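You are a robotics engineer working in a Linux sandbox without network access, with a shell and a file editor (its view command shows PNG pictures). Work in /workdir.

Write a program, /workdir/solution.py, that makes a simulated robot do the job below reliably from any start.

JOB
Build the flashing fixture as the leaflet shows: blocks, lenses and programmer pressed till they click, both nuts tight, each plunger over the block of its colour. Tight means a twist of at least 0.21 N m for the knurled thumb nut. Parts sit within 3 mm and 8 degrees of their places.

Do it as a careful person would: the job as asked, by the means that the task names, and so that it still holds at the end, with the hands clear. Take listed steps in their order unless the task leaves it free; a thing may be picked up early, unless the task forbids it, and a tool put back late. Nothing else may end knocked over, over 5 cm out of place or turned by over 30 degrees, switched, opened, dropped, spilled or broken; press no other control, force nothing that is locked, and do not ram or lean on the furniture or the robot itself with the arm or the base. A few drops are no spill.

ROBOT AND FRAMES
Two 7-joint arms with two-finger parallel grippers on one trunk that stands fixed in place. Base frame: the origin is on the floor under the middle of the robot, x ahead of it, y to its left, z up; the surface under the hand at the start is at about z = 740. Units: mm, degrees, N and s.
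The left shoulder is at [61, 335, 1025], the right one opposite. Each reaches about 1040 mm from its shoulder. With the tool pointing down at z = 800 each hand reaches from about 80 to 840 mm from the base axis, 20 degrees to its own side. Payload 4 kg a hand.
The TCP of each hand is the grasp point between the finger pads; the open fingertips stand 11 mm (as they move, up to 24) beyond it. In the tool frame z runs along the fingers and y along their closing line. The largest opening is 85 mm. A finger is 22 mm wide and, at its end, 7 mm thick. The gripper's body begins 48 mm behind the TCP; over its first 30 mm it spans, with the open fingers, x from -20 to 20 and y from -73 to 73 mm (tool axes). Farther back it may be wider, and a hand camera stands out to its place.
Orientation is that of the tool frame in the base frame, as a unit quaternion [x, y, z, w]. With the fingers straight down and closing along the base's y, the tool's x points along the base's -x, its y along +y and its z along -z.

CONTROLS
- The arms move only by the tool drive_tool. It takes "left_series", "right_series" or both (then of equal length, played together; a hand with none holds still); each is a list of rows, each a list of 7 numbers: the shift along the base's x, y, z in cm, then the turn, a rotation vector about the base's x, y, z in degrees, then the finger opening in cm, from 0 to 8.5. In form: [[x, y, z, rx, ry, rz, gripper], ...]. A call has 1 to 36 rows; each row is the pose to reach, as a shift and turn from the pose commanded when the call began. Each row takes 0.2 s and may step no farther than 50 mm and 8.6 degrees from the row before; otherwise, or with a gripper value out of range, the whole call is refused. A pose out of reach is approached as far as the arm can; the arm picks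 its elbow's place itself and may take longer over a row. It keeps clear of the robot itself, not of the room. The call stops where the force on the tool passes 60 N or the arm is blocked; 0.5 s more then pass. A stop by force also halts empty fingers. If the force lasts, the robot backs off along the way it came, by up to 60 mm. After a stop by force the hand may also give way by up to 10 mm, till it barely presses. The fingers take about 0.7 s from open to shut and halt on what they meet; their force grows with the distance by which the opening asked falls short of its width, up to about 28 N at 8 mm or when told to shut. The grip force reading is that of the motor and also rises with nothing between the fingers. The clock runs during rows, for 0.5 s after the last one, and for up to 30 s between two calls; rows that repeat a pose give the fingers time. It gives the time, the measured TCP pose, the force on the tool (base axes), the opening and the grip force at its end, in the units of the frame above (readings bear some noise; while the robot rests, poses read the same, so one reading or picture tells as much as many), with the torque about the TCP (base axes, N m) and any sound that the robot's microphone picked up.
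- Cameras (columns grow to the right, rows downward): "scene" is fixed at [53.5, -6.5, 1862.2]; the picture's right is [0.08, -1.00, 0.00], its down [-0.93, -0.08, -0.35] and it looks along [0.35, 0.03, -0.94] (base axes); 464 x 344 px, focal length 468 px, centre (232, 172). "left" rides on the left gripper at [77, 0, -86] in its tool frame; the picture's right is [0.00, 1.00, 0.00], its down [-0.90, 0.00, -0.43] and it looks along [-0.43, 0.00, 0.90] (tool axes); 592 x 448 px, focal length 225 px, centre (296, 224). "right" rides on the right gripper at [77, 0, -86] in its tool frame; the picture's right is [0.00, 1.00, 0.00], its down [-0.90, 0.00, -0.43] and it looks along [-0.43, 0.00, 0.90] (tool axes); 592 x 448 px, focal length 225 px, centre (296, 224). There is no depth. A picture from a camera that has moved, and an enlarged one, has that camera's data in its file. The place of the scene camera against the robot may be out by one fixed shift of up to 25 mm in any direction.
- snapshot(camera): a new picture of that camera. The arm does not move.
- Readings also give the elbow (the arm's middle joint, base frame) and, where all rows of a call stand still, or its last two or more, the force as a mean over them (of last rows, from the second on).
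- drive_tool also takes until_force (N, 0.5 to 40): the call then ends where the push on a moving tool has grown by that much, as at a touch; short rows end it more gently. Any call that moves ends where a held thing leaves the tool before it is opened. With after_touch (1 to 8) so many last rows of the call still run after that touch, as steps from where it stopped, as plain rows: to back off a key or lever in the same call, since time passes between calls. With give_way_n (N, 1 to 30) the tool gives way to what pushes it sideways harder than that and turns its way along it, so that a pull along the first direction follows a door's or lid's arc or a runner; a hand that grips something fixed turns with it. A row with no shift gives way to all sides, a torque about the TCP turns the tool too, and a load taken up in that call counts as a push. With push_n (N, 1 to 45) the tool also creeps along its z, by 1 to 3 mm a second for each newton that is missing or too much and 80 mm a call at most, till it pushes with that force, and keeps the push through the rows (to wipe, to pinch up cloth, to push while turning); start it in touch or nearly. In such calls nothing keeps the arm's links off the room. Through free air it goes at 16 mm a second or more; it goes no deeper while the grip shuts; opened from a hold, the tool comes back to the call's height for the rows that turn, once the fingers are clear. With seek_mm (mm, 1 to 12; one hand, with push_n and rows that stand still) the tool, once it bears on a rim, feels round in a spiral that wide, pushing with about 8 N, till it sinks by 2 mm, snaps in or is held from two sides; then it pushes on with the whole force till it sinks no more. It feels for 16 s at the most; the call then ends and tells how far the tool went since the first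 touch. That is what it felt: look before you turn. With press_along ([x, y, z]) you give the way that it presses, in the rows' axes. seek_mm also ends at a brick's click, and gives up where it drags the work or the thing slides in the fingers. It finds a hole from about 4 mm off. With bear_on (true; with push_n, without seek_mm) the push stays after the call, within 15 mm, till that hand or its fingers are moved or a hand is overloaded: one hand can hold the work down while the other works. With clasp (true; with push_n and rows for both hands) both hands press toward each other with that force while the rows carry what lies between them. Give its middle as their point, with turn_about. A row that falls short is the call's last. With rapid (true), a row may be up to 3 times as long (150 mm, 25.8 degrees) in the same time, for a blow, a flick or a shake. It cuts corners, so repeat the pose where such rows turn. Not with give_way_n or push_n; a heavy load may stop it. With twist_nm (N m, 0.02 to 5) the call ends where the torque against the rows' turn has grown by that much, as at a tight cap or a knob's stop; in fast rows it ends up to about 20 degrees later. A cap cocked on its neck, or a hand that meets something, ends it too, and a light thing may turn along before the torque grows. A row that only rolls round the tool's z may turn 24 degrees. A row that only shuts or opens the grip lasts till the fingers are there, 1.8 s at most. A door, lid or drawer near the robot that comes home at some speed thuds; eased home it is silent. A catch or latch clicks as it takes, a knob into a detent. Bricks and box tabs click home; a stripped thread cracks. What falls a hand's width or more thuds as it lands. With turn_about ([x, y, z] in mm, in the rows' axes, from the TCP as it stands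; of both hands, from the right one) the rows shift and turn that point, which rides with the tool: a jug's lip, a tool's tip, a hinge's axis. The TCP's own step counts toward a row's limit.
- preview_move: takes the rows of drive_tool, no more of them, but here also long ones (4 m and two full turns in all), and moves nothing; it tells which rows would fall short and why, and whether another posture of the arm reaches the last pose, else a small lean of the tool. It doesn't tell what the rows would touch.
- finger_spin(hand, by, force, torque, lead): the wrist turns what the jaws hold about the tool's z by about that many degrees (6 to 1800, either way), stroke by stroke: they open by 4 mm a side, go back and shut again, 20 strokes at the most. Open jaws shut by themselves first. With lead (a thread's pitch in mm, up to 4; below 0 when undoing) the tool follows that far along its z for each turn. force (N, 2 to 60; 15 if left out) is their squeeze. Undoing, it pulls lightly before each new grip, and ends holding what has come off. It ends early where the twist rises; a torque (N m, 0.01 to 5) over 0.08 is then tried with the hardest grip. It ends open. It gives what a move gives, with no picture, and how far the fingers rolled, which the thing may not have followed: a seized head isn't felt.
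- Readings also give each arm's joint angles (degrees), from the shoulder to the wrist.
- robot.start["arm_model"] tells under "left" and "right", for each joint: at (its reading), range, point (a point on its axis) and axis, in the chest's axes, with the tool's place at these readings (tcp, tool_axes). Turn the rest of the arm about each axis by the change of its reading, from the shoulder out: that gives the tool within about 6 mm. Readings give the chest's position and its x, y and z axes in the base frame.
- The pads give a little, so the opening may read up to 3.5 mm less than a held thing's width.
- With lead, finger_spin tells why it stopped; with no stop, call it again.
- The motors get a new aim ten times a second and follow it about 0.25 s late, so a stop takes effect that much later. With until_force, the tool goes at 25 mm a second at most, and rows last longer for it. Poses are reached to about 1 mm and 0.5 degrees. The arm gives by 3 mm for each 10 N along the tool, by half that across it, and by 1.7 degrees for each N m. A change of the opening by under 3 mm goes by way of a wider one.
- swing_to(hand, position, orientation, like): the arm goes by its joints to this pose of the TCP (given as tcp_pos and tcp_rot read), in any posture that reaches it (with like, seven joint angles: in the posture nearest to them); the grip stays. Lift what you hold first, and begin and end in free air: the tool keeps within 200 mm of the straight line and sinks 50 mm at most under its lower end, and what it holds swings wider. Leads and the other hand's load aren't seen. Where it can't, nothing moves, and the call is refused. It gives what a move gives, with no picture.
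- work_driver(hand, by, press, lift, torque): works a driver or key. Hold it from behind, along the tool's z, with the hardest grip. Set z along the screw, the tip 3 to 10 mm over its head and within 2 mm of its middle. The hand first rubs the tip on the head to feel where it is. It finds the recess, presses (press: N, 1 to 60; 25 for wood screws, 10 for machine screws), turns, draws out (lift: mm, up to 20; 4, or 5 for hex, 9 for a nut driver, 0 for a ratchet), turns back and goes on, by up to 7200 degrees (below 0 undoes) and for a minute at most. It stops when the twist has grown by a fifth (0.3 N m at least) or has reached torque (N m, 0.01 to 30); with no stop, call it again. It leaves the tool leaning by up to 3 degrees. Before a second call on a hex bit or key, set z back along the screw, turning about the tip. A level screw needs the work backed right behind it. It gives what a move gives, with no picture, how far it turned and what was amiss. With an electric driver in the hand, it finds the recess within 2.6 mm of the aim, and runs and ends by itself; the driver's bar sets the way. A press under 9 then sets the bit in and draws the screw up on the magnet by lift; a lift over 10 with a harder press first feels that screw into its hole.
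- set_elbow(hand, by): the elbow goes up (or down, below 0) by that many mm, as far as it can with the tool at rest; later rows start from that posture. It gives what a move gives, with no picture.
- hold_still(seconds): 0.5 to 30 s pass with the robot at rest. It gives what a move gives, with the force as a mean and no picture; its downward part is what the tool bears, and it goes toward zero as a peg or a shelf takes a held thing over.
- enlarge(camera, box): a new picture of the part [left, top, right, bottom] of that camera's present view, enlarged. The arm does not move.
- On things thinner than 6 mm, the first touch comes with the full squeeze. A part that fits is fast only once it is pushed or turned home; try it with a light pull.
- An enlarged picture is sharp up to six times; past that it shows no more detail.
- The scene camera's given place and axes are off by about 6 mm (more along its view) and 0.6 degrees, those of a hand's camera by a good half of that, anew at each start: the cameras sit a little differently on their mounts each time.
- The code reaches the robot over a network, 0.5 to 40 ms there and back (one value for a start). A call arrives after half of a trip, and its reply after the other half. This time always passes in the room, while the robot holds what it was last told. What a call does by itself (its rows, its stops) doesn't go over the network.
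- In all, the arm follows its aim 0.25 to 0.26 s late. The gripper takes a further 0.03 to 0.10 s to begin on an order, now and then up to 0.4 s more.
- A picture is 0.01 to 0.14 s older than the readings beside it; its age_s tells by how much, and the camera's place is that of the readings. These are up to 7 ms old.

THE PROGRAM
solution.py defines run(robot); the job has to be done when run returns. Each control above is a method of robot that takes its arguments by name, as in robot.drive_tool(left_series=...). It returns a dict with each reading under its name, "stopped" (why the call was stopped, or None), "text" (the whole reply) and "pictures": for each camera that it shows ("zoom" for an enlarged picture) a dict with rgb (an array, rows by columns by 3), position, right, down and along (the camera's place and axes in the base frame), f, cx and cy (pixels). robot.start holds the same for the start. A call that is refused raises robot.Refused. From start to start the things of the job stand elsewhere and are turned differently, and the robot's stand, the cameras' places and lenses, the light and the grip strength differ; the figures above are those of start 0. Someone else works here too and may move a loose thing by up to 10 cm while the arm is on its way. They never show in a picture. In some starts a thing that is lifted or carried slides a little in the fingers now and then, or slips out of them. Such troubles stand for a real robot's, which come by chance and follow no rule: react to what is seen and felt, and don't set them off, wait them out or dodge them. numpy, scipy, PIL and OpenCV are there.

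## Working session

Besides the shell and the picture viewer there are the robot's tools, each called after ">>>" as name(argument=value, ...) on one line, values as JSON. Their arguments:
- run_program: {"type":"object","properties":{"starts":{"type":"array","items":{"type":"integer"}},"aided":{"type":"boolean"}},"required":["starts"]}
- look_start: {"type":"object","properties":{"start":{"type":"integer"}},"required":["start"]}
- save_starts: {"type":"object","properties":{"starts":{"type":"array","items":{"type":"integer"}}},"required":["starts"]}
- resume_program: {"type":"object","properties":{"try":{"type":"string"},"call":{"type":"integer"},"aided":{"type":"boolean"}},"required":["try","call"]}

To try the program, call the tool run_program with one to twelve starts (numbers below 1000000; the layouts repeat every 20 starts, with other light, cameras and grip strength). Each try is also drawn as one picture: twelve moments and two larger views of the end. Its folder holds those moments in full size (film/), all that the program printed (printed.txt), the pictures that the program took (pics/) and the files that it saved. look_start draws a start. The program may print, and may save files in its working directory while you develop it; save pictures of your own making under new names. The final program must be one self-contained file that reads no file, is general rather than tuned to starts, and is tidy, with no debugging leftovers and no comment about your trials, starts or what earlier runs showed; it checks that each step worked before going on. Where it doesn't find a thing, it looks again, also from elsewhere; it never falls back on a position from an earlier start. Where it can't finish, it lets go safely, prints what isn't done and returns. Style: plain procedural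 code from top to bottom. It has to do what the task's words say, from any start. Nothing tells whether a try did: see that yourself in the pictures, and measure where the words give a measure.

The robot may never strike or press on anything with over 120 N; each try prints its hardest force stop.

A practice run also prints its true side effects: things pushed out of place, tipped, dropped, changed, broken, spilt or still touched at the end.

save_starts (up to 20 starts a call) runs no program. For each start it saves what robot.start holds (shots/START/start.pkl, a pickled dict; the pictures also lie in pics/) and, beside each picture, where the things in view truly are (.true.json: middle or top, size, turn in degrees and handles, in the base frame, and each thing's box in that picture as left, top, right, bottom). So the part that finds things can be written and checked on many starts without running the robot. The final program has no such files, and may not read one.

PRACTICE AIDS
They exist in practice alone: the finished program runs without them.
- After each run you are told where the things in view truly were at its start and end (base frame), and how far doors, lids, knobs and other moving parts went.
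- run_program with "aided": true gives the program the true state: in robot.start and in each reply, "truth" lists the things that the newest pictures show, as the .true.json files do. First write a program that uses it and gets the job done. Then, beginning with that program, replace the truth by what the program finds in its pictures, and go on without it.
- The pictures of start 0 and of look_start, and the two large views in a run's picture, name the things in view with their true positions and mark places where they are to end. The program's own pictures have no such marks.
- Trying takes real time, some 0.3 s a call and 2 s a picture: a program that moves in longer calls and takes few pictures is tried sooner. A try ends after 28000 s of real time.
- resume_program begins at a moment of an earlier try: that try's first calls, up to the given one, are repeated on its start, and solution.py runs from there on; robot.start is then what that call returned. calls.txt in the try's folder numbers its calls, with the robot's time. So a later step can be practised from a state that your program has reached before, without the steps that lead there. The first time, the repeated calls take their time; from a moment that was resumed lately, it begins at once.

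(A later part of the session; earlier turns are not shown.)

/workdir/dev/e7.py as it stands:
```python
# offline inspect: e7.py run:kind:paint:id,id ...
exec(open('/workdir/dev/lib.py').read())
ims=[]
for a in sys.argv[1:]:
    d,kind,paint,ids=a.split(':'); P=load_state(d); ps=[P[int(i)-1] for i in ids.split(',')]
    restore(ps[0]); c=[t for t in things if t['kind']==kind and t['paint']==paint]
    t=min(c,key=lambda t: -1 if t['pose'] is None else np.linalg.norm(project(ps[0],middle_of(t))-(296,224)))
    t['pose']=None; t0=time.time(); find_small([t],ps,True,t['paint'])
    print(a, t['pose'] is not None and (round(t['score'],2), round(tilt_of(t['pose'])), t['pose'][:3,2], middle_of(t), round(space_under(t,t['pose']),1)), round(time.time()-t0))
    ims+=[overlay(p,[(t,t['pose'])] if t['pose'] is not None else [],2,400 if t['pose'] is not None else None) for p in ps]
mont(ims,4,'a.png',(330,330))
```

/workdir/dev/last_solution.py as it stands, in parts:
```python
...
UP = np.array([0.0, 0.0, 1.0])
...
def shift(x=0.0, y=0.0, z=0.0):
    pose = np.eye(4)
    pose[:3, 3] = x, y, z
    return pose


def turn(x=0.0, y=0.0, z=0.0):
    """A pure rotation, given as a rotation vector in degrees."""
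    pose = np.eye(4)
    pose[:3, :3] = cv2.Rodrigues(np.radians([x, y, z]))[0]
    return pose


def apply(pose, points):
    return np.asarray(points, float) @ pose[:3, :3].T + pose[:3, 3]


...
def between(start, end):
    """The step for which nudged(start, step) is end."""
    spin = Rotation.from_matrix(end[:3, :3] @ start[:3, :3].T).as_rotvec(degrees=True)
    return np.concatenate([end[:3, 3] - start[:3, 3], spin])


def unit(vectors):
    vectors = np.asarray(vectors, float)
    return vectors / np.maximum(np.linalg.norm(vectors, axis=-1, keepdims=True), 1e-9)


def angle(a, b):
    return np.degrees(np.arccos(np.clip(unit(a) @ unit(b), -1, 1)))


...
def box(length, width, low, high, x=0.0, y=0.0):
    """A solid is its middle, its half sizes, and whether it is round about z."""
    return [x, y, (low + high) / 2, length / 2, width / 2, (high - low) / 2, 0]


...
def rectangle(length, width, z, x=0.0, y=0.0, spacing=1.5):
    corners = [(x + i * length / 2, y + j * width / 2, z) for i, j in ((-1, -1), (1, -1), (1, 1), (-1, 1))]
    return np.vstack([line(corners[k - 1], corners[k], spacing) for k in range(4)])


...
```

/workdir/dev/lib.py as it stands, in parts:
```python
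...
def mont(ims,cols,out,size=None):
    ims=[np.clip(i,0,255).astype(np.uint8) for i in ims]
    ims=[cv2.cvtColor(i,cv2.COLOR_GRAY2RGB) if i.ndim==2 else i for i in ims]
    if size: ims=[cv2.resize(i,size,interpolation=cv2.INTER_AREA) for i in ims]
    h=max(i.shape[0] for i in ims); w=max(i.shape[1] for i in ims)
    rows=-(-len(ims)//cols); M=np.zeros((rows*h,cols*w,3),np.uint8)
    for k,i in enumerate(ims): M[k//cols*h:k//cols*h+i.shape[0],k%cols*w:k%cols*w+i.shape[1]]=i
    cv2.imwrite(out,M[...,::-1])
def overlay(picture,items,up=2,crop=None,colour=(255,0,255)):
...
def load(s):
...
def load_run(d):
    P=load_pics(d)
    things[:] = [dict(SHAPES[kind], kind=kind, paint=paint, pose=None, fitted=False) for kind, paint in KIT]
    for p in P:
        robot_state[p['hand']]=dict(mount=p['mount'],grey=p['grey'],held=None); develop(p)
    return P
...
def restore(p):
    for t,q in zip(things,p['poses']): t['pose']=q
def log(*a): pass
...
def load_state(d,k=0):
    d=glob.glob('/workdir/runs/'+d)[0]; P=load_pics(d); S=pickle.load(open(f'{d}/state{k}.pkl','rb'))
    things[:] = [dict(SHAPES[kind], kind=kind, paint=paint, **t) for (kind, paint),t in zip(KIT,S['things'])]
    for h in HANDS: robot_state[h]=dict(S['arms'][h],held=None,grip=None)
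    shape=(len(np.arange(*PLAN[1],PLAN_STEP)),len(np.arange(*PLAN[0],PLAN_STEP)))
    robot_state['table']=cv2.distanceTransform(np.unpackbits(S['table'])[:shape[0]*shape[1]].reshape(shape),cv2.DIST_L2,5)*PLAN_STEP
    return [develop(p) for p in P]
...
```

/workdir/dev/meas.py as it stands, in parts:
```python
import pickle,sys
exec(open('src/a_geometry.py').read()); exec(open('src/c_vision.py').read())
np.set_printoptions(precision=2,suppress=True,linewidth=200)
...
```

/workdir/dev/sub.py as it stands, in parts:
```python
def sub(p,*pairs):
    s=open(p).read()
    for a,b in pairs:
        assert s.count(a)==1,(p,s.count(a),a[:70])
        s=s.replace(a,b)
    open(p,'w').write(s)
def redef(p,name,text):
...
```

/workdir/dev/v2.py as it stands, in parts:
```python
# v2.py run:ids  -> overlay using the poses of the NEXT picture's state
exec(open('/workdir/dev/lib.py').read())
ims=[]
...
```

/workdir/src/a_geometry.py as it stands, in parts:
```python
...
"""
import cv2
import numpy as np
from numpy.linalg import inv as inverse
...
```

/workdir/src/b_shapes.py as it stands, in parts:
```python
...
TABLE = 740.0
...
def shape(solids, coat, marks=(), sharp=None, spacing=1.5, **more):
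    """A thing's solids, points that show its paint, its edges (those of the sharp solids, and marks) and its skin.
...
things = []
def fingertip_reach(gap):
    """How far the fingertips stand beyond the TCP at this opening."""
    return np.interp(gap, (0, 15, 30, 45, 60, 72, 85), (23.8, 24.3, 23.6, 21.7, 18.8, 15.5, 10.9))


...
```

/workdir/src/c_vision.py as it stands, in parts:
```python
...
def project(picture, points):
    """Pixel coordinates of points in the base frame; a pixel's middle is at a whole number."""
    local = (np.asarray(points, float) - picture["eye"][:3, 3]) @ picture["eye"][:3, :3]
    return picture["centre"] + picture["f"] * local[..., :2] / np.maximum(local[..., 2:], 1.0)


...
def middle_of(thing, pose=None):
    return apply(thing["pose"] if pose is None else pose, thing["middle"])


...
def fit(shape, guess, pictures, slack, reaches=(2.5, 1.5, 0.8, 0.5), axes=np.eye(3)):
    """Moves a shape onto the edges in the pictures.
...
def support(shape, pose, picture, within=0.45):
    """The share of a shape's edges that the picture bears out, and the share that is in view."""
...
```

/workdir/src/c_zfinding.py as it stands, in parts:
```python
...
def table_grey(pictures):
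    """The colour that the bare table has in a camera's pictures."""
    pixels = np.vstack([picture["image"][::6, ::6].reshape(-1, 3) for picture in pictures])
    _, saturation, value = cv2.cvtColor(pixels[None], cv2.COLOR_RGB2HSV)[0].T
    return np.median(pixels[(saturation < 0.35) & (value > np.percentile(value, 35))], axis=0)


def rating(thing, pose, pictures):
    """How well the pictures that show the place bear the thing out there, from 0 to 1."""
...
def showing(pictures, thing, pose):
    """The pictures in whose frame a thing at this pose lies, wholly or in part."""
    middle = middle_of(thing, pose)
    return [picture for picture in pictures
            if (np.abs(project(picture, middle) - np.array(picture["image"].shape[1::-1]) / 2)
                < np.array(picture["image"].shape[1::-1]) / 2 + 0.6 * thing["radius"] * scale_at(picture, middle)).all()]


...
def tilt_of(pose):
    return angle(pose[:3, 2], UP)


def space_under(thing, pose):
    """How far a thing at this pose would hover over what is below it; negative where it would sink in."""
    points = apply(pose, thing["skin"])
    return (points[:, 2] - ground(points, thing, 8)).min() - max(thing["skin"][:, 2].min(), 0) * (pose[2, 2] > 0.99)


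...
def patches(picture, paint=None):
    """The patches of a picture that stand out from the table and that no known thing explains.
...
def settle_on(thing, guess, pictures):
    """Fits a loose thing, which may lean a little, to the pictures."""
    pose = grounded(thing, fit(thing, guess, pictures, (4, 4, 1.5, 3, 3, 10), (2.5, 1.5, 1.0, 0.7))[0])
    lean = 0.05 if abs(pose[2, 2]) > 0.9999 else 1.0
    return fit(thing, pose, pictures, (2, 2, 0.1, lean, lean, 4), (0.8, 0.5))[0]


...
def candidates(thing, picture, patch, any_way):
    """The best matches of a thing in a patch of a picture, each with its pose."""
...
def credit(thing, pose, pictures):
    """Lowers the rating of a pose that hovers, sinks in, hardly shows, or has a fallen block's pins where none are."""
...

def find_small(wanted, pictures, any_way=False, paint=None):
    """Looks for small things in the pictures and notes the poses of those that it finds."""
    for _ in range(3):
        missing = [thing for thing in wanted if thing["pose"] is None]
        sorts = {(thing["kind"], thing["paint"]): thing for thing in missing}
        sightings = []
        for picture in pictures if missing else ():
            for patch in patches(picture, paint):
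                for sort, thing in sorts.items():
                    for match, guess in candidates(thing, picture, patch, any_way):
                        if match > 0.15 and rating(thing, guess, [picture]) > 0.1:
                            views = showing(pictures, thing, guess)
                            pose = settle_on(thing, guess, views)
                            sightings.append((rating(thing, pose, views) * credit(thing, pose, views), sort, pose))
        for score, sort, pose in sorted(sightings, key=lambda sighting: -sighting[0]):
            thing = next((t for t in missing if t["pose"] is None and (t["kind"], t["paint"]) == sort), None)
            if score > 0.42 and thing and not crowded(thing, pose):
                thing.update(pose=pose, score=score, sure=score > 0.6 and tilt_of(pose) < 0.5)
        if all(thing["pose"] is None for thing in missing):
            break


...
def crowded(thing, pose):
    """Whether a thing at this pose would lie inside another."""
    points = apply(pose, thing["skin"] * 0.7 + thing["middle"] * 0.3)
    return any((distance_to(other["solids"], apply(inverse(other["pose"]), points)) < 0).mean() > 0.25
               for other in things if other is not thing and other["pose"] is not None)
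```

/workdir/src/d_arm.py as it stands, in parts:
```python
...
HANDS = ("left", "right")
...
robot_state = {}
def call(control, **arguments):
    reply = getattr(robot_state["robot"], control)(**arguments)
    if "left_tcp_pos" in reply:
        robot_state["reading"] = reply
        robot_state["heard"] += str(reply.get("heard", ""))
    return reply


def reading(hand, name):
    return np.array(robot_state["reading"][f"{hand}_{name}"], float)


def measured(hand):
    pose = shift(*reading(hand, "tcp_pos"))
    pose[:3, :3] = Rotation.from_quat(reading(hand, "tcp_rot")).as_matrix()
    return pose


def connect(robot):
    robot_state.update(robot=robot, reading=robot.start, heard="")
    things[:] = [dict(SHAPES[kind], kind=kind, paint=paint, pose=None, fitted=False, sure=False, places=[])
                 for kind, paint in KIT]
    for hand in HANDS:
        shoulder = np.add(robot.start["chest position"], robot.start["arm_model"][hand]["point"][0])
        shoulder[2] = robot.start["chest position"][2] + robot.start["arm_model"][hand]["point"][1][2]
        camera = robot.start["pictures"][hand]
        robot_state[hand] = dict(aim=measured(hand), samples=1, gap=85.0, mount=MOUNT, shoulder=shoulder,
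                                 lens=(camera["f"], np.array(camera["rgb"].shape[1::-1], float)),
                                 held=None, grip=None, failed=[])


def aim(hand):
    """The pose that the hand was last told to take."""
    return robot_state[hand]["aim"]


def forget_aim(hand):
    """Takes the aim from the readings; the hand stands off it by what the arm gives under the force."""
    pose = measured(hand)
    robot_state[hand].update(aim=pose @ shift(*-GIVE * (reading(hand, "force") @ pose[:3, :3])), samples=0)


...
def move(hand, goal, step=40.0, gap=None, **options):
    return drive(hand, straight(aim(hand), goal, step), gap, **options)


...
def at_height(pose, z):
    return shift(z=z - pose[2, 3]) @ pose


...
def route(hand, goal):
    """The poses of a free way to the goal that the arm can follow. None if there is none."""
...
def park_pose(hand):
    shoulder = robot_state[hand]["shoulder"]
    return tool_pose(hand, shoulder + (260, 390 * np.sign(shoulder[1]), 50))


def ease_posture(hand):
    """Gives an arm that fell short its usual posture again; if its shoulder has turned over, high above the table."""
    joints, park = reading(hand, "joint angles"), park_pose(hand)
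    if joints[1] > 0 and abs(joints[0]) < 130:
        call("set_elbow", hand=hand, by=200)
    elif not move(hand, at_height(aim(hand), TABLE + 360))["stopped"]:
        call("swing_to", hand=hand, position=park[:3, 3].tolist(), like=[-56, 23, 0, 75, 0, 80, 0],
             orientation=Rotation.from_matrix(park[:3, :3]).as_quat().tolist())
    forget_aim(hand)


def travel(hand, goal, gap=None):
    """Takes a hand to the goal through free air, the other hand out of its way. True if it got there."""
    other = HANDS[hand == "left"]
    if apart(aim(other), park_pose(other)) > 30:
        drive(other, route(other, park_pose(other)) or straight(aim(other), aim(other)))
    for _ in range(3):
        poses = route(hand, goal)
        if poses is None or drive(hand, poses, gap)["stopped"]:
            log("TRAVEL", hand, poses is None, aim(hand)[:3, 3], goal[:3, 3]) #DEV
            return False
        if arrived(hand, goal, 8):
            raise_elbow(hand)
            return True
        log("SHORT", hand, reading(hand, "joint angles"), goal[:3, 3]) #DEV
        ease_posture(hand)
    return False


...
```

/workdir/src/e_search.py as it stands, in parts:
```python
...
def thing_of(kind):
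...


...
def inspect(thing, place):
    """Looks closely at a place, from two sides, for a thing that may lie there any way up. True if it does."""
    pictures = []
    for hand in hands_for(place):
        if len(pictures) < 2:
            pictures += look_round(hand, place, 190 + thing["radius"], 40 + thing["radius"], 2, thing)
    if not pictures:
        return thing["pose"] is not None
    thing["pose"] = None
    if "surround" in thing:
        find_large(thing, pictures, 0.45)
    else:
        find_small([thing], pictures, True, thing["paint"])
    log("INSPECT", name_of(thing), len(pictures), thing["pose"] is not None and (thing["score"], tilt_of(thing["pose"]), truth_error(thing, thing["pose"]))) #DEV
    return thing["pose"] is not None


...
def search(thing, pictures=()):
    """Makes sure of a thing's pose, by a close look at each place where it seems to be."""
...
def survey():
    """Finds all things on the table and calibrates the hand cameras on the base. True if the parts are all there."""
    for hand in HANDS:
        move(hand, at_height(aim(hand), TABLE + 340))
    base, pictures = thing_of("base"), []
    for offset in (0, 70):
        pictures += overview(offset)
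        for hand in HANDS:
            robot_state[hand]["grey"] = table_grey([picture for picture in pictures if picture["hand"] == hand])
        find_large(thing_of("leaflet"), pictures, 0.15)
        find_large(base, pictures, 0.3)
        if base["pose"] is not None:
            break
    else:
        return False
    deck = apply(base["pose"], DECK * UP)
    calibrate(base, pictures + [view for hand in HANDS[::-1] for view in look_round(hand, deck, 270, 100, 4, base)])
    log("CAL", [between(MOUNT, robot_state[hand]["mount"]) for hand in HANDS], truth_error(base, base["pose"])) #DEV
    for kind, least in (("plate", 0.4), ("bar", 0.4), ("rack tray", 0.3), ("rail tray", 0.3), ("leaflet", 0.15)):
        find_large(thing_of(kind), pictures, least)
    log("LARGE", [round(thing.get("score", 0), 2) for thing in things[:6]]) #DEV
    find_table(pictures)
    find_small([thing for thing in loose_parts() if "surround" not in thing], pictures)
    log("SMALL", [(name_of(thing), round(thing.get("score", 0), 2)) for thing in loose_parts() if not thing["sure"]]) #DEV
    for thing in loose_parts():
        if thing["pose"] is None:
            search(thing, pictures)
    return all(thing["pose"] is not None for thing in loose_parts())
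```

View /workdir/a.png

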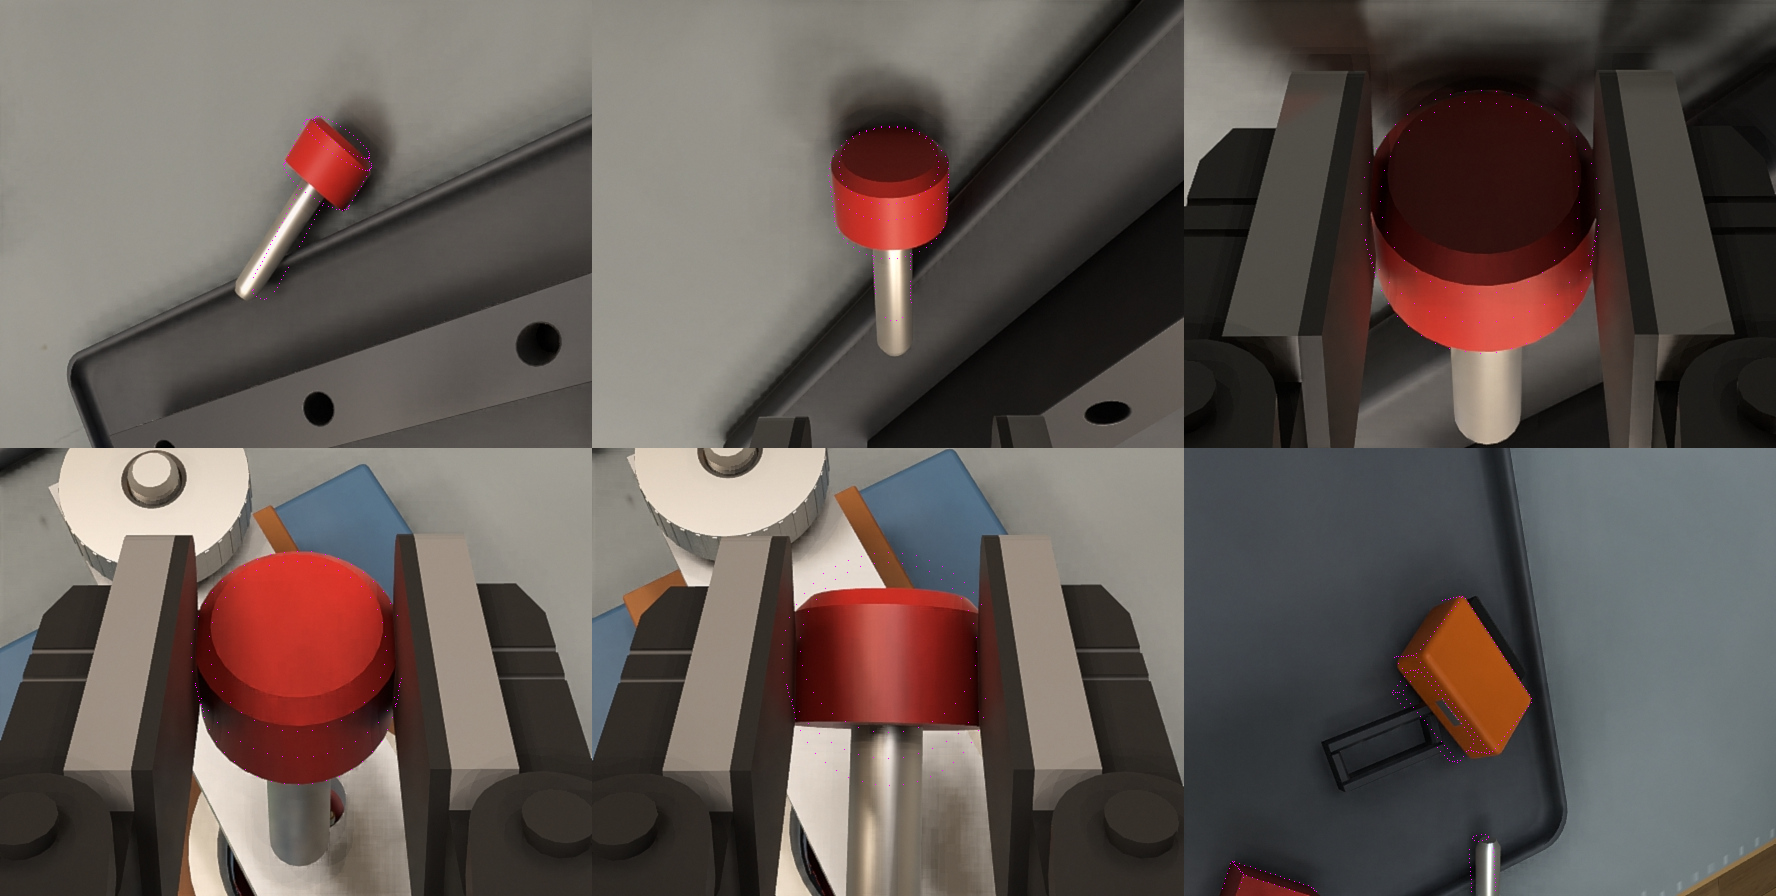

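```bash
cd /workdir; export OMP_NUM_THREADS=1 OPENBLAS_NUM_THREADS=1; cat > dev/e8.py <<'EOF'
# offline inspect with candidates listed: e8.py run:kind:paint:id,id
exec(open('/workdir/dev/lib.py').read())
ims=[]
for a in sys.argv[1:]:
    d,kind,paint,ids=a.split(':'); P=load_state(d); ps=[P[int(i)-1] for i in ids.split(',')]
    restore(ps[0]); c=[t for t in things if t['kind']==kind and t['paint']==paint]
    t=min(c,key=lambda t: -1 if t['pose'] is None else np.linalg.norm(project(ps[0],middle_of(t))-(296,224)))
    t['pose']=None
    for picture in ps:
        for patch in patches(picture, t['paint']):
            for match, guess in candidates(t, picture, patch, True):
                pose=settle_on(t,guess,ps)
                print(round(match,2), round(rating(t,guess,[picture]),2), round(tilt_of(guess)), middle_of(t,guess), guess[:3,2], '->', round(rating(t,pose,ps),2), round(credit(t,pose,ps),2), round(tilt_of(pose)), middle_of(t,pose), pose[:3,2])
        print()
    ims+=[p['rgb'] for p in ps]
mont(ims,2,'a.png')
EOF
python3 dev/e8.py 018_start118:plunger:red:110,111 018_start105:programmer:orange:21,22
```

```text
0.46 0.28 108 [ 615.66 -311.27  757.77] [ 0.48 -0.82 -0.31] -> 0.42 1.0 105 [ 615.99 -311.71  756.9 ] [ 0.53 -0.81 -0.27]
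0.45 0.23 94 [ 616.19 -311.92  752.54] [ 0.5  -0.86 -0.07] -> 0.42 1.0 98 [ 616.33 -312.13  754.01] [ 0.54 -0.83 -0.13]
0.43 0.38 79 [ 617.89 -314.07  748.4 ] [ 0.49 -0.85  0.19] -> 0.45 1.0 83 [ 617.62 -314.13  750.89] [ 0.53 -0.84  0.12]
0.41 0.19 108 [ 614.88 -311.88  757.77] [ 0.64 -0.71 -0.31] -> 0.39 1.0 109 [ 615.59 -313.27  758.07] [ 0.58 -0.75 -0.32]
0.41 0.16 79 [ 618.69 -313.44  748.4 ] [ 0.66 -0.73  0.19] -> 0.29 0.62 79 [ 619.73 -313.79  747.99] [ 0.63 -0.75  0.2 ]
0.4 0.19 94 [ 615.39 -312.54  752.54] [ 0.67 -0.74 -0.07] -> 0.35 1.0 96 [ 615.83 -313.69  753.28] [ 0.63 -0.77 -0.1 ]

0.43 0.35 94 [ 616.94 -311.29  752.54] [ 0.5  -0.86 -0.07] -> 0.43 1.0 98 [ 616.33 -312.14  754.01] [ 0.54 -0.83 -0.13]
0.4 0.0 108 [ 635.8  -298.19  761.77] [-0.77 -0.56 -0.31] -> 0.0 0.7 114 [ 636.82 -299.59  764.14] [-0.79 -0.47 -0.4 ]
0.39 0.24 79 [ 617.56 -315.34  748.4 ] [ 0.49 -0.85  0.19] -> 0.46 0.57 79 [ 618.27 -315.02  747.73] [ 0.53 -0.83  0.2 ]
0.38 0.3 94 [ 613.57 -314.97  752.54] [ 0.67 -0.74 -0.07] -> 0.37 1.0 96 [ 614.7  -314.57  753.3 ] [ 0.64 -0.76 -0.1 ]
0.37 0.16 108 [ 616.06 -310.35  757.77] [ 0.48 -0.82 -0.31] -> 0.42 1.0 107 [ 615.92 -311.63  757.5 ] [ 0.52 -0.8  -0.3 ]
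0.37 0.19 108 [ 613.97 -310.8   757.77] [ 0.64 -0.71 -0.31] -> 0.32 1.0 110 [ 614.61 -311.99  758.6 ] [ 0.59 -0.72 -0.35]

0.68 0.51 90 [ 362.33 -261.29  750.8 ] [-0.41  0.91  0.  ] -> 0.53 1.0 81 [ 361.93 -260.69  752.23] [-0.43  0.89  0.16]
0.62 0.53 90 [ 359.36 -253.24  750.8 ] [ 0.41 -0.91  0.  ] -> 0.47 1.0 93 [ 358.69 -254.21  752.89] [ 0.44 -0.9  -0.05]
0.46 0.0 180 [ 379.05 -284.62  758.45] [ 0.  0. -1.] -> 0.0 0.79 180 [ 379.19 -284.83  754.84] [-0.  0. -1.]
0.42 0.33 90 [ 358.64 -252.73  750.8 ] [ 0.59 -0.81  0.  ] -> 0.35 1.0 89 [ 358.2  -253.34  753.97] [ 0.55 -0.83  0.03]
0.42 0.34 90 [ 363.59 -260.98  750.8 ] [-0.59  0.81  0.  ] -> 0.44 1.0 88 [ 362.52 -261.41  751.67] [-0.52  0.85  0.04]
0.42 0.01 90 [ 326.95 -272.7   750.8 ] [0. 1. 0.] -> 0.03 1.0 89 [ 326.5  -272.05  750.99] [-0.03  1.    0.02]

0.4 0.21 90 [ 361.02 -262.33  750.8 ] [-0.41  0.91  0.  ] -> 0.46 1.0 88 [ 361.99 -261.53  751.94] [-0.44  0.9   0.04]
0.39 0.31 90 [ 358.98 -257.08  750.8 ] [ 0.59 -0.81  0.  ] -> 0.33 0.99 89 [ 359.   -256.26  751.18] [ 0.57 -0.82  0.02]
0.38 0.25 90 [ 359.31 -256.01  750.8 ] [ 0.41 -0.91  0.  ] -> 0.31 1.0 86 [ 360.01 -255.74  754.28] [ 0.44 -0.9   0.07]
0.38 0.27 90 [ 362.49 -260.42  750.8 ] [-0.59  0.81  0.  ] -> 0.39 1.0 90 [ 362.56 -260.02  753.75] [-0.55  0.84 -0.  ]
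0.3 0.27 0 [ 361.84 -248.99  758.45] [0. 0. 1.] -> 0.24 1.0 0 [ 361.86 -248.8   758.39] [ 0. -0.  1.]
0.29 0.25 90 [ 360.79 -254.16  750.8 ] [ 0.21 -0.98  0.  ] -> 0.23 1.0 89 [ 360.7  -253.79  753.41] [ 0.22 -0.97  0.01]
```

View /workdir/a.png

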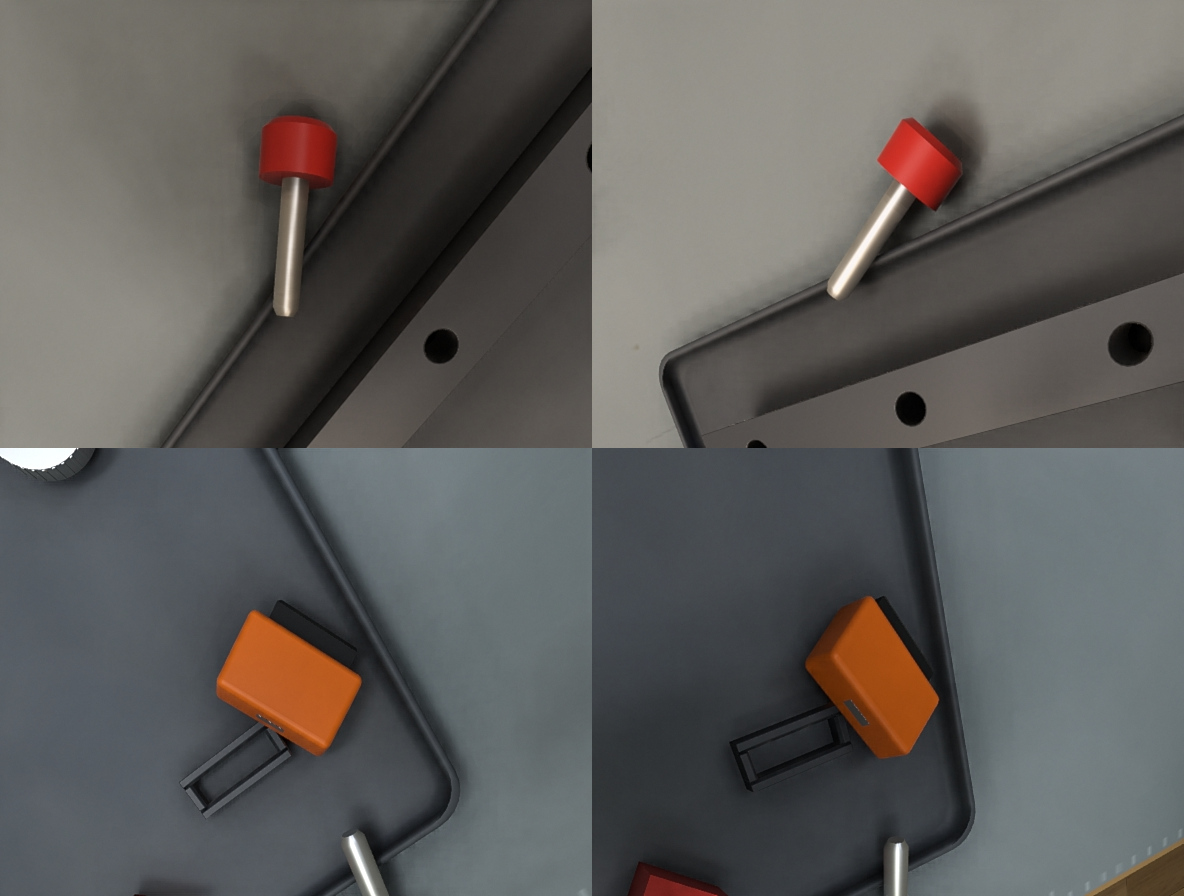

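```bash
cd /workdir; export OMP_NUM_THREADS=1 OPENBLAS_NUM_THREADS=1; cat > dev/e9.py <<'EOF'
exec(open('/workdir/dev/lib.py').read())
ims=[]
def posed(t,mid,z,spin=0):
    z=unit(z); p=turn(*unit(np.cross(UP,z))*angle(UP,z))@turn(z=spin); return shift(*mid)@p@shift(*-t['middle'])
for a,mid,z,spin in (('018_start118:plunger:red:110,111',(616.33,-312.13,754.01),(.54,-.83,-.13),0),('018_start105:programmer:orange:21,22',(361.93,-260.69,752.23),(-.43,.89,.16),25.8)):
    d,kind,paint,ids=a.split(':'); P=load_state(d); ps=[P[int(i)-1] for i in ids.split(',')]
    restore(ps[0]); t=[t for t in things if t['kind']==kind and t['paint']==paint][0]; t['pose']=None
    g=posed(t,mid,z,spin)
    for p in ps:
        q=fit(t,g,[p],(4,4,4,5,5,5))[0]; print(p['hand'],p['eye'][:3,3],support(t,g,p),support(t,q,p),rating(t,q,[p]),middle_of(t,q),q[:3,2])
    q=fit(t,g,ps,(4,4,4,10,10,10),(4,3,2.5,1.5,1,.7,.5))[0]; print([support(t,q,p) for p in ps],middle_of(t,q),q[:3,2],q[:3,0],space_under(t,q))
    ims+=[overlay(p,[(t,q)],2,500) for p in ps]
mont(ims,4,'a.png')
EOF
python3 dev/e9.py; grep CAL runs/018_start118/log.txt; grep -B8 -A2 "pic 111" runs/018_start118/log.txt | cut -c1-220
```

```text
right [ 617.37 -314.38  968.31] (0.4693448543548584, np.float64(1.0)) (0.7812272310256958, np.float64(1.0)) 0.781226449799246 [ 617.09 -313.3   750.84] [ 0.54 -0.84 -0.07]
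right [ 570.71 -403.31  942.81] (0.3887963593006134, np.float64(1.0)) (0.5444966554641724, np.float64(1.0)) 0.5444961109680614 [ 617.84 -311.47  751.57] [ 0.52 -0.85 -0.08]
[(0.9522110223770142, np.float64(1.0)), (0.8881006240844727, np.float64(1.0))] [ 617.46 -313.79  754.42] [ 0.54 -0.83 -0.14] [ 0.66  0.52 -0.54] 0.2751348863837393
right [ 357.15 -259.01  961.73] (0.6224767565727234, np.float64(0.9929577464788732)) (0.7367459535598755, np.float64(1.0)) 0.7367452168146588 [ 362.32 -260.92  751.38] [-0.44  0.89  0.1 ]
right [ 397.3  -160.88  932.77] (0.4075641930103302, np.float64(0.9891304347826086)) (0.6642862558364868, np.float64(0.9835164835164835)) 0.664285569097771 [ 361.97 -259.27  753.33] [-0.42  0.88  0.22]
[(0.7576119899749756, np.float64(1.0)), (0.6411325931549072, np.float64(1.0))] [ 361.84 -259.3   753.12] [-0.42  0.86  0.3 ] [ 0.9   0.44 -0.01] 0.5586082749385923
CAL [array([-2.03,  0.67,  0.61,  0.12,  0.23,  0.5 ]), array([-3.04,  1.41,  3.5 ,  0.03, -0.29,  0.21])] T[ 0.3 -0.   0.2] yaw -90.0/-90.0 tilt 0.0/0
  pic 109 (call 562)
END nut [ 0.79 -0.04 -0.54] [0.95 0.95 0.43 0.43 0.45 0.21 0.15] T[0.  0.3 0.1] yaw -90.1/-47.0 tilt 0.2/0
DONE 17 call 562 clock 1030.6
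  #563 1037.2 [2731] drive {'left_series': 29} [319.8, 722.3, 1073.9] F[-1.5, 0.8, 0.1] T-0.01 g37.6/0.1 j[-17, 34, 73, 76, -32, 93, 29]
  #564 1042.0 [2734] drive {'right_series': 21} [573.1, -256.2, 885.6] F[0.3, -0.1, -0.1] T-0.01 g36.8/0.0 j[-17, 46, -47, 84, 35, 66, -87]
  #565 1044.0 [2735] set_e {'by': 200} [573.2, -256.1, 885.7] F[-0.1, 0.3, 0.2] T-0.01 g36.8/0.0 j[0, 38, -13, 85, 10, 58, -67] right hand out of reach, approached as far as the arm can: row 1
  pic 110 (call 567)
  #568 1047.4 [2738] drive {'right_series': 9} [518.2, -341.3, 868.3] F[-0.6, -0.2, -0.1] T0.0 g36.8/0.0 j[-49, 40, -44, 107, -2, 36, -5]
  pic 111 (call 570)
INSPECT red plunger 2 (np.float64(0.45159257262177344), np.float64(82.99151722496816), 'T[ 0.6 -0.1 -3.2] yaw -58.3/36.0 tilt 83.0/98')
SEARCH red plunger True
```

View /workdir/a.png

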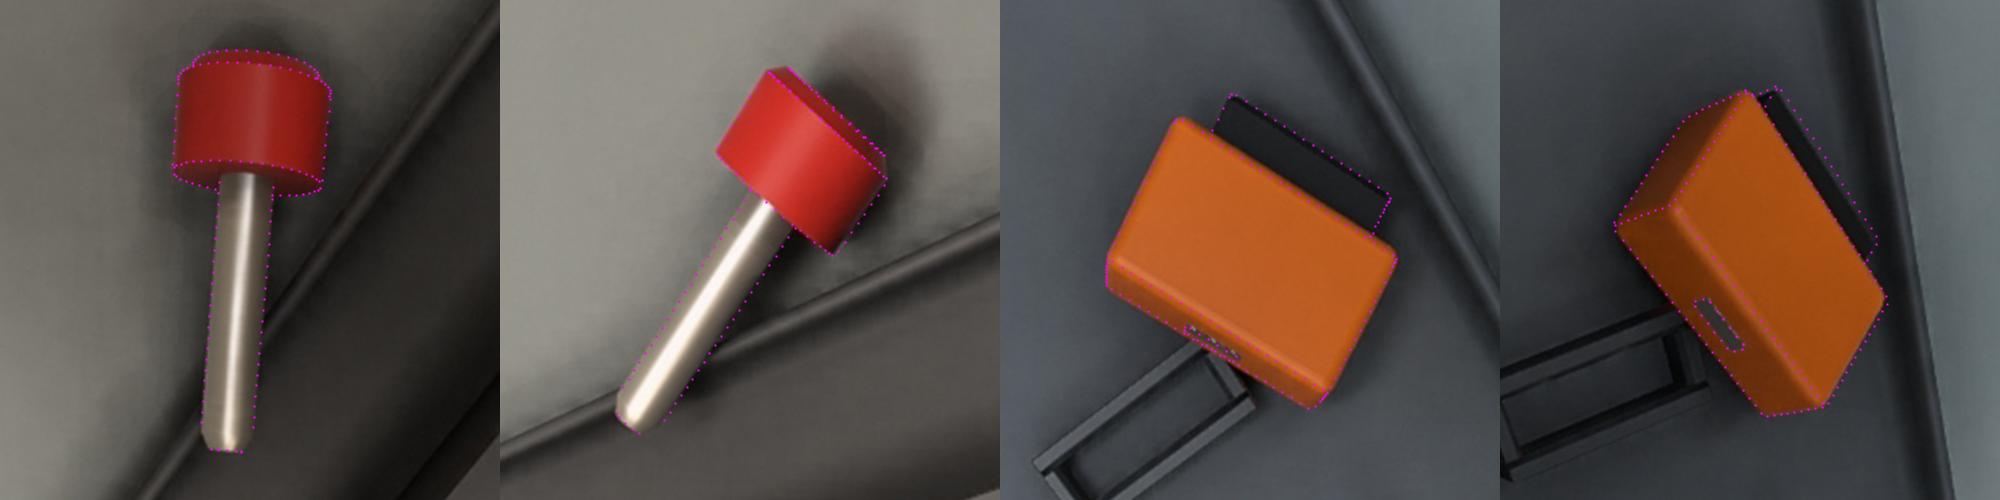

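```bash
cd /workdir; export OMP_NUM_THREADS=1 OPENBLAS_NUM_THREADS=1; cat > dev/h2.py <<'EOF'
# in-hand fits with free pitch against the logged truth
exec(open('/workdir/dev/lib.py').read())
import re
kind=sys.argv[1]
for d in sorted(glob.glob('runs/018_start*')):
    if not os.path.exists(d+'/pics.pkl'): continue
    P=None; last=None
    for l in open(d+'/log.txt'):
        m=re.match(r'  pic (\d+)',l)
        if m: last=int(m[1])
        if l.startswith('HAND') and kind in l:
            P=P or load_run(d); p=P[last-1]; restore(p); t=things[p['held']]; tool=p['tool']; grip=p['grip']
            tr=re.search(r'T\[(.*?)\].*tilt (.*)',l)
            res=[]
            for pitch in (0,-10,10,-20,20):
                c=np.array([0,0,fingertip_reach(22)-6]); g=shift(*c)@turn(y=pitch)@shift(*-c)@grip
                pose=fit(t,tool@g,[p],(2,.3,3,.1,8,.1),(3,2,1.5,1,.7,.5,.4),tool[:3,:3])[0]
                res.append((support(t,pose,p)[0],pose))
            s,pose=max(res,key=lambda r:r[0])
            ch=between(grip,inverse(tool)@pose); pt=apply(pose,(0,0,-12))-apply(tool@grip,(0,0,-12))
            e=np.array(tr[1].split(),float) if tr else None
            print(d[-3:],last,'was %.2f'%support(t,tool@grip,p)[0],'now %.2f'%s,ch[[0,1,2,4]].round(1),'pitches',[(round(r[0],2),round(between(grip,inverse(tool)@r[1])[4])) for r in res[:3]],'| truth',tr and (e,(e+pt).round(1),tr[2]))
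EOF
python3 dev/h2.py plunger
```

```text
100 120 was 0.97 now 0.98 [-0.   0.   0.3  0.8] pitches [(0.98, 1), (0.62, -11), (0.98, 1)] | truth (array([ 0.5, -0.8,  0.4]), array([ 0.9, -0.6,  0.2]), '0.6/0')
100 127 was 0.97 now 1.00 [ 0.3 -0.   0.6  2.6] pitches [(1.0, 3), (0.99, 3), (1.0, 3)] | truth (array([-0.2, -0.2,  0.1]), array([ 0.8,  0.3, -0.1]), '0.2/0')
100 134 was 0.97 now 0.97 [ 0.2 -0.  -0.2  0.4] pitches [(0.97, 0), (0.97, 0), (0.97, 0)] | truth (array([ 0.3, -0.3, -0.8]), array([ 0.4, -0.3, -0.5]), '0.1/1')
103 114 was 0.91 now 0.90 [-0.3 -0.1  0.4  0. ] pitches [(0.9, 0), (0.9, 0), (0.9, 0)] | truth (array([-0. ,  0.1,  0.7]), array([ 0.1, -0.2,  0.2]), '78.8/79')
103 119 was 0.85 now 1.00 [0.7 0.  0.4 4.6] pitches [(0.99, 5), (0.7, -7), (1.0, 5)] | truth (array([-1. , -0.9, -0.4]), array([ 0.3,  0.2, -0. ]), '0.0/4')
103 126 was 0.90 now 0.94 [-0.7 -0.   0.8 -0.5] pitches [(0.94, -1), (0.94, -1), (0.9, 0)] | truth (array([ 0.2, -0.1,  0.3]), array([0.9, 0.9, 0.4]), '0.2/0')
103 133 was 0.96 now 0.98 [-0.4  0.   0.6  0.5] pitches [(0.97, 0), (0.98, 0), (0.97, 0)] | truth (array([-0.1,  0.1,  0. ]), array([-0.4, -0.4,  0. ]), '0.1/0')
104 110 was 0.72 now 0.85 [-0.3 -0.1 -0.2 -4.1] pitches [(0.85, -4), (0.85, -4), (0.85, -4)] | truth (array([-0.5, -0.6, -1.9]), array([-0.6, -0.2, -0.9]), '79.0/83')
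104 115 was 0.60 now 0.98 [1.  0.  1.4 5.1] pitches [(0.98, 5), (0.98, 5), (0.98, 5)] | truth (array([-0.8, -2.5, -0.1]), array([ 1. , -0.4, -0.4]), '0.2/5')
104 122 was 0.93 now 0.96 [-0.5 -0.1  1.5  3.2] pitches [(0.96, 3), (0.91, 0), (0.94, 3)] | truth (array([-0.1, -0.3, -0.4]), array([ 0.1,  0.5, -0.8]), '0.2/2')
104 129 was 0.77 now 0.80 [-0.  -0.  -0.6 -2.2] pitches [(0.8, -2), (0.42, -10), (0.52, 10)] | truth (array([ 0.8, -0.4, -1.6]), array([ 0.7, -0.6, -0.6]), '79.1/81')
104 134 was 0.99 now 0.99 [-0.3 -0.   0.6  0.2] pitches [(0.99, 0), (0.69, -12), (0.99, 0)] | truth (array([-0.1, -0.3,  0.8]), array([ 0.1, -0. ,  0.2]), '0.3/0')
107 114 was 0.88 now 0.93 [0.1 0.  0.1 1. ] pitches [(0.93, 1), (0.55, -11), (0.49, 8)] | truth (array([-0.9, -0.3,  0.2]), array([-0.8, -0.2, -0.1]), '78.9/78')
107 119 was 0.98 now 0.99 [ 0.1 -0.   1.2  3.7] pitches [(0.99, 4), (0.98, 3), (0.98, 4)] | truth (array([ 0.4, -0.1, -0.1]), array([ 2.1, -0.5, -0.8]), '0.1/0')
110 117 was 0.94 now 0.93 [-0.  -0.1  0.   0.2] pitches [(0.93, 0), (0.53, -11), (0.71, 12)] | truth (array([-0.1, -0.1, -0.6]), array([-0.2, -0.1, -0.7]), '79.0/79')
110 122 was 0.98 now 0.99 [-0.3  0.   0.6  0.3] pitches [(0.99, 0), (0.67, -12), (0.71, 11)] | truth (array([ 0.6, -0.3,  0.1]), array([ 0.8, -0. , -0.5]), '0.3/0')
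110 129 was 0.83 now 1.00 [0.4 0.  1.2 3.6] pitches [(1.0, 4), (1.0, 4), (1.0, 4)] | truth (array([-0.8, -1.2,  0.1]), array([ 0.4,  0.3, -0.2]), '0.4/3')
110 136 was 0.96 now 0.98 [0.2 0.  0.3 1.5] pitches [(0.98, 2), (0.98, 2), (0.98, 2)] | truth (array([-0.7, -0.4, -0.4]), array([-0.1,  0. , -0.5]), '0.5/1')
117 110 was 0.94 now 0.93 [-0.1 -0.   0.2  0.6] pitches [(0.93, 1), (0.62, -12), (0.65, 12)] | truth (array([ 0.1, -0.2,  0.2]), array([ 0.3, -0. ,  0. ]), '0.3/0')
117 117 was 0.97 now 0.97 [ 0.3 -0.  -0.2  0.2] pitches [(0.97, 0), (0.97, 0), (0.97, 0)] | truth (array([ 0. ,  0.2, -0.7]), array([ 0.1,  0.3, -0.3]), '0.1/0')
118 114 was 0.64 now 0.95 [ -2.   -0.1   0.9 -15.1] pitches [(0.67, -2), (0.67, -3), (0.69, -2)] | truth (array([2.6, 3.3, 1.4]), array([ 0.8,  0.3, -0.4]), '0.1/15')
118 116 was 0.32 now 0.55 [ -4.6   0.4  -2.1 -20.1] pitches [(0.43, -10), (0.55, -20), (0.38, 13)] | truth (array([ 9. , 13.7, -8. ]), array([ 5.4,  6. , -9.8]), '0.1/77')
```

```bash
cd /workdir; cp -r src dev/src_old3; cat dev/sub.py; cat > /tmp/ed1.py <<'EOF'
exec(open('dev/sub.py').read())
redef('src/d_arm.py','ease_posture','''def swing_aside(hand):
    """Raises a hand high above the table and swings the arm into its usual posture beside the robot."""
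    park = park_pose(hand)
    move(hand, at_height(aim(hand), TABLE + 350))
    if measured(hand)[2, 3] > TABLE + 320:
        with suppress(robot_state["robot"].Refused):
            call("swing_to", hand=hand, position=park[:3, 3].tolist(), like=[-56, 23, 0, 75, 0, 80, 0],
                 orientation=Rotation.from_matrix(park[:3, :3]).as_quat().tolist())
    forget_aim(hand)
''')
sub('src/d_arm.py',
('''    for _ in range(3):
        poses = route(hand, goal)''','''    for attempt in range(3):
        poses = route(hand, goal)'''),
('''        ease_posture(hand)
    return False''','''        joints = reading(hand, "joint angles")
        if attempt == 0 and joints[1] > 0 and abs(joints[0]) < 130:
            call("set_elbow", hand=hand, by=200)
            forget_aim(hand)
        else:
            swing_aside(hand)
    return False'''))
sub('src/a_geometry.py',('import cv2\n','from contextlib import suppress\n\nimport cv2\n'))
sub('src/e_search.py',
('''        move(hand, at_height(aim(hand), TABLE + 340))
''','''        swing_aside(hand)
'''),
('''        for hand in HANDS:
            robot_state[hand]["grey"] = table_grey([picture for picture in pictures if picture["hand"] == hand])
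''','''        if not pictures:
            continue
        for hand in HANDS:
            robot_state[hand]["grey"] = table_grey([picture for picture in pictures if picture["hand"] == hand] or pictures)
'''),
('''40 + thing["radius"], 2, thing)''','''40 + thing["radius"], 3, thing)'''),
('from two sides,','from three sides,'))
redef('src/c_zfinding.py','find_small','''def sighting(thing, guess, pictures):
    """The rating of a loose thing fitted to the pictures from a guess, and its pose."""
    views = showing(pictures, thing, guess)
    pose = settle_on(thing, guess, views)
    return rating(thing, pose, views) * credit(thing, pose, views), pose


def sightings_of(thing, regions, pictures, any_way):
    """The poses in which a thing may lie in the patches of the pictures, each with its rating.

    A thing that may lie any way up may also lean on another, so its best poses are fitted once more, more freely.
    """
    found = [sighting(thing, guess, pictures) for picture, patch in regions
             for match, guess in candidates(thing, picture, patch, any_way)
             if match > 0.15 and rating(thing, guess, [picture]) > 0.1]
    for score, pose in sorted(found, key=lambda item: -item[0])[:5] if any_way else ():
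        if 0.2 < score < 0.85:
            views = showing(pictures, thing, pose)
            pose = fit(thing, pose, views, (4, 4, 4, 10, 10, 10), (4, 3, 2.5, 1.5, 1, 0.7))[0]
            score, pose = sighting(thing, pose, pictures)
            found.append((score - 0.03, pose))
    return found


def find_small(wanted, pictures, any_way=False, paint=None):
    """Looks for small things in the pictures and notes the poses of those that it finds."""
    for _ in range(3):
        missing = [thing for thing in wanted if thing["pose"] is None]
        sorts = {(thing["kind"], thing["paint"]): thing for thing in missing}
        regions = [(picture, patch) for picture in pictures if missing for patch in patches(picture, paint)]
        found = [(score, sort, pose) for sort, thing in sorts.items()
                 for score, pose in sightings_of(thing, regions, pictures, any_way)]
        for score, sort, pose in sorted(found, key=lambda item: -item[0]):
            thing = next((t for t in missing if t["pose"] is None and (t["kind"], t["paint"]) == sort), None)
            if score > 0.42 and thing and not crowded(thing, pose):
                thing.update(pose=pose, score=score, sure=score > 0.6 and tilt_of(pose) < 0.5)
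        if all(thing["pose"] is None for thing in missing):
            break
''')
EOF
python3 /tmp/ed1.py; export OMP_NUM_THREADS=1 OPENBLAS_NUM_THREADS=1; python3 dev/e7.py 018_start118:plunger:red:110,111 018_start105:programmer:orange:21,22; python3 - <<'EOF'
import json,glob
for f in glob.glob('/workdir/shots/5/pics/*scene*.true.json')+glob.glob('/workdir/shots/9/pics/*scene*.true.json'):
    T=json.load(open(f)); T=T if isinstance(T,list) else list(T.values())[0]
    print([x for x in T if 'programmer' in str(x)])
EOF
```

```text
def sub(p,*pairs):
    s=open(p).read()
    for a,b in pairs:
        assert s.count(a)==1,(p,s.count(a),a[:70])
        s=s.replace(a,b)
    open(p,'w').write(s)
def redef(p,name,text):
    import re
    s=open(p).read()
    m=re.search(r'^def '+name+r'\(.*?(?=^\S|\Z)',s,flags=re.S|re.M)
    m=re.search(r'^def '+name+r'\([^\n]*\n(?:(?: [^\n]*)?\n)*',s,flags=re.M)
    assert m,name
    tail='' if m.end()==len(s) else '\n\n'
    s=s[:m.start()]+(text.strip('\n')+'\n'+tail if text else '')+s[m.end():]
    open(p,'w').write(s)
018_start118:plunger:red:110,111 (np.float64(0.88), 98, array([ 0.54, -0.83, -0.13]), array([ 617.45, -313.78,  754.03]), np.float64(0.0)) 1
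018_start105:programmer:orange:21,22 (np.float64(0.7), 72, array([-0.42,  0.86,  0.31]), array([ 361.86, -259.36,  752.66]), np.float64(0.0)) 1Traceback (most recent call last):
  File "<stdin>", line 4, in <module>
TypeError: 'float' object is not iterable
```

```bash
cd /workdir; export OMP_NUM_THREADS=1 OPENBLAS_NUM_THREADS=1; python3 - <<'EOF'
import json,glob
for f in glob.glob('/workdir/shots/5/pics/*scene*.true.json')+glob.glob('/workdir/shots/9/pics/*scene*.true.json'):
    T=json.load(open(f))
    for v in T.values():
        if isinstance(v,list): print([x for x in v if 'programmer' in str(x)])
EOF
cat > dev/e10.py <<'EOF'
exec(open('/workdir/dev/lib.py').read())
P=load_state('018_start105'); ps=[P[20],P[21]]; restore(ps[0]); t=thing_of('programmer'); t['pose']=None
find_small([t],ps,True,'orange'); g=t['pose']; t['pose']=None
ims=[]
for inset in (0,0.4,0.8):
  for th in (6,4.5,3):
    solids=[box(35.1,13.6,8.1,28.9),box(26,th,0,8.1)]
    s=dict(t,**shape(solids,t['coat'],[rectangle(9,3.4,30-inset*2)]))
    q=fit(s,g,ps,(4,4,4,10,10,10),(1.5,1,.7,.5,.5))[0]
    print(inset,th,[round(support(s,q,p)[0],2) for p in ps],round(tilt_of(q),1),apply(q,(0,0,15)),space_under(s,q))
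q=shift(*middle_of(t,g))@turn(*unit(np.cross(UP,g[:3,2]))*7)@shift(*-middle_of(t,g))@g
q=fit(t,q,ps,(4,4,4,.01,.01,10),(1.5,1,.7,.5,.5))[0]; print(tilt_of(q),[round(support(t,q,p)[0],2) for p in ps],apply(q,(0,0,15)),space_under(t,q))
mont([overlay(p,[(t,q)],3,640) for p in ps],2,'a.png')
EOF
python3 dev/e10.py
```

```text
[]
[]
0 6 [0.77, 0.66] 72.4 [ 361.61 -258.78  753.39] 0.7145989793784793
0 4.5 [0.73, 0.75] 72.2 [ 361.6  -258.75  753.32] 0.6358028560775892
0 3 [0.69, 0.77] 74.6 [ 361.74 -259.14  752.68] -0.4740045036974152
0.4 6 [0.64, 0.62] 73.0 [ 361.66 -258.84  753.07] 0.18092413655347173
0.4 4.5 [0.63, 0.7] 74.2 [ 361.73 -259.02  752.69] -0.36422945641652404
0.4 3 [0.65, 0.78] 75.4 [ 361.68 -259.23  752.38] -0.9893848769293072
0.8 6 [0.78, 0.61] 72.5 [ 361.6  -258.79  753.35] 0.6411837749949427
0.8 4.5 [0.64, 0.78] 73.4 [ 361.71 -258.9   752.9 ] 0.011058173028686724
0.8 3 [0.65, 0.76] 74.9 [ 361.73 -259.14  752.62] -0.6050046648766738
79.20333375168234 [0.52, 0.61] [ 361.69 -259.06  753.04] -1.3042613347540737
```

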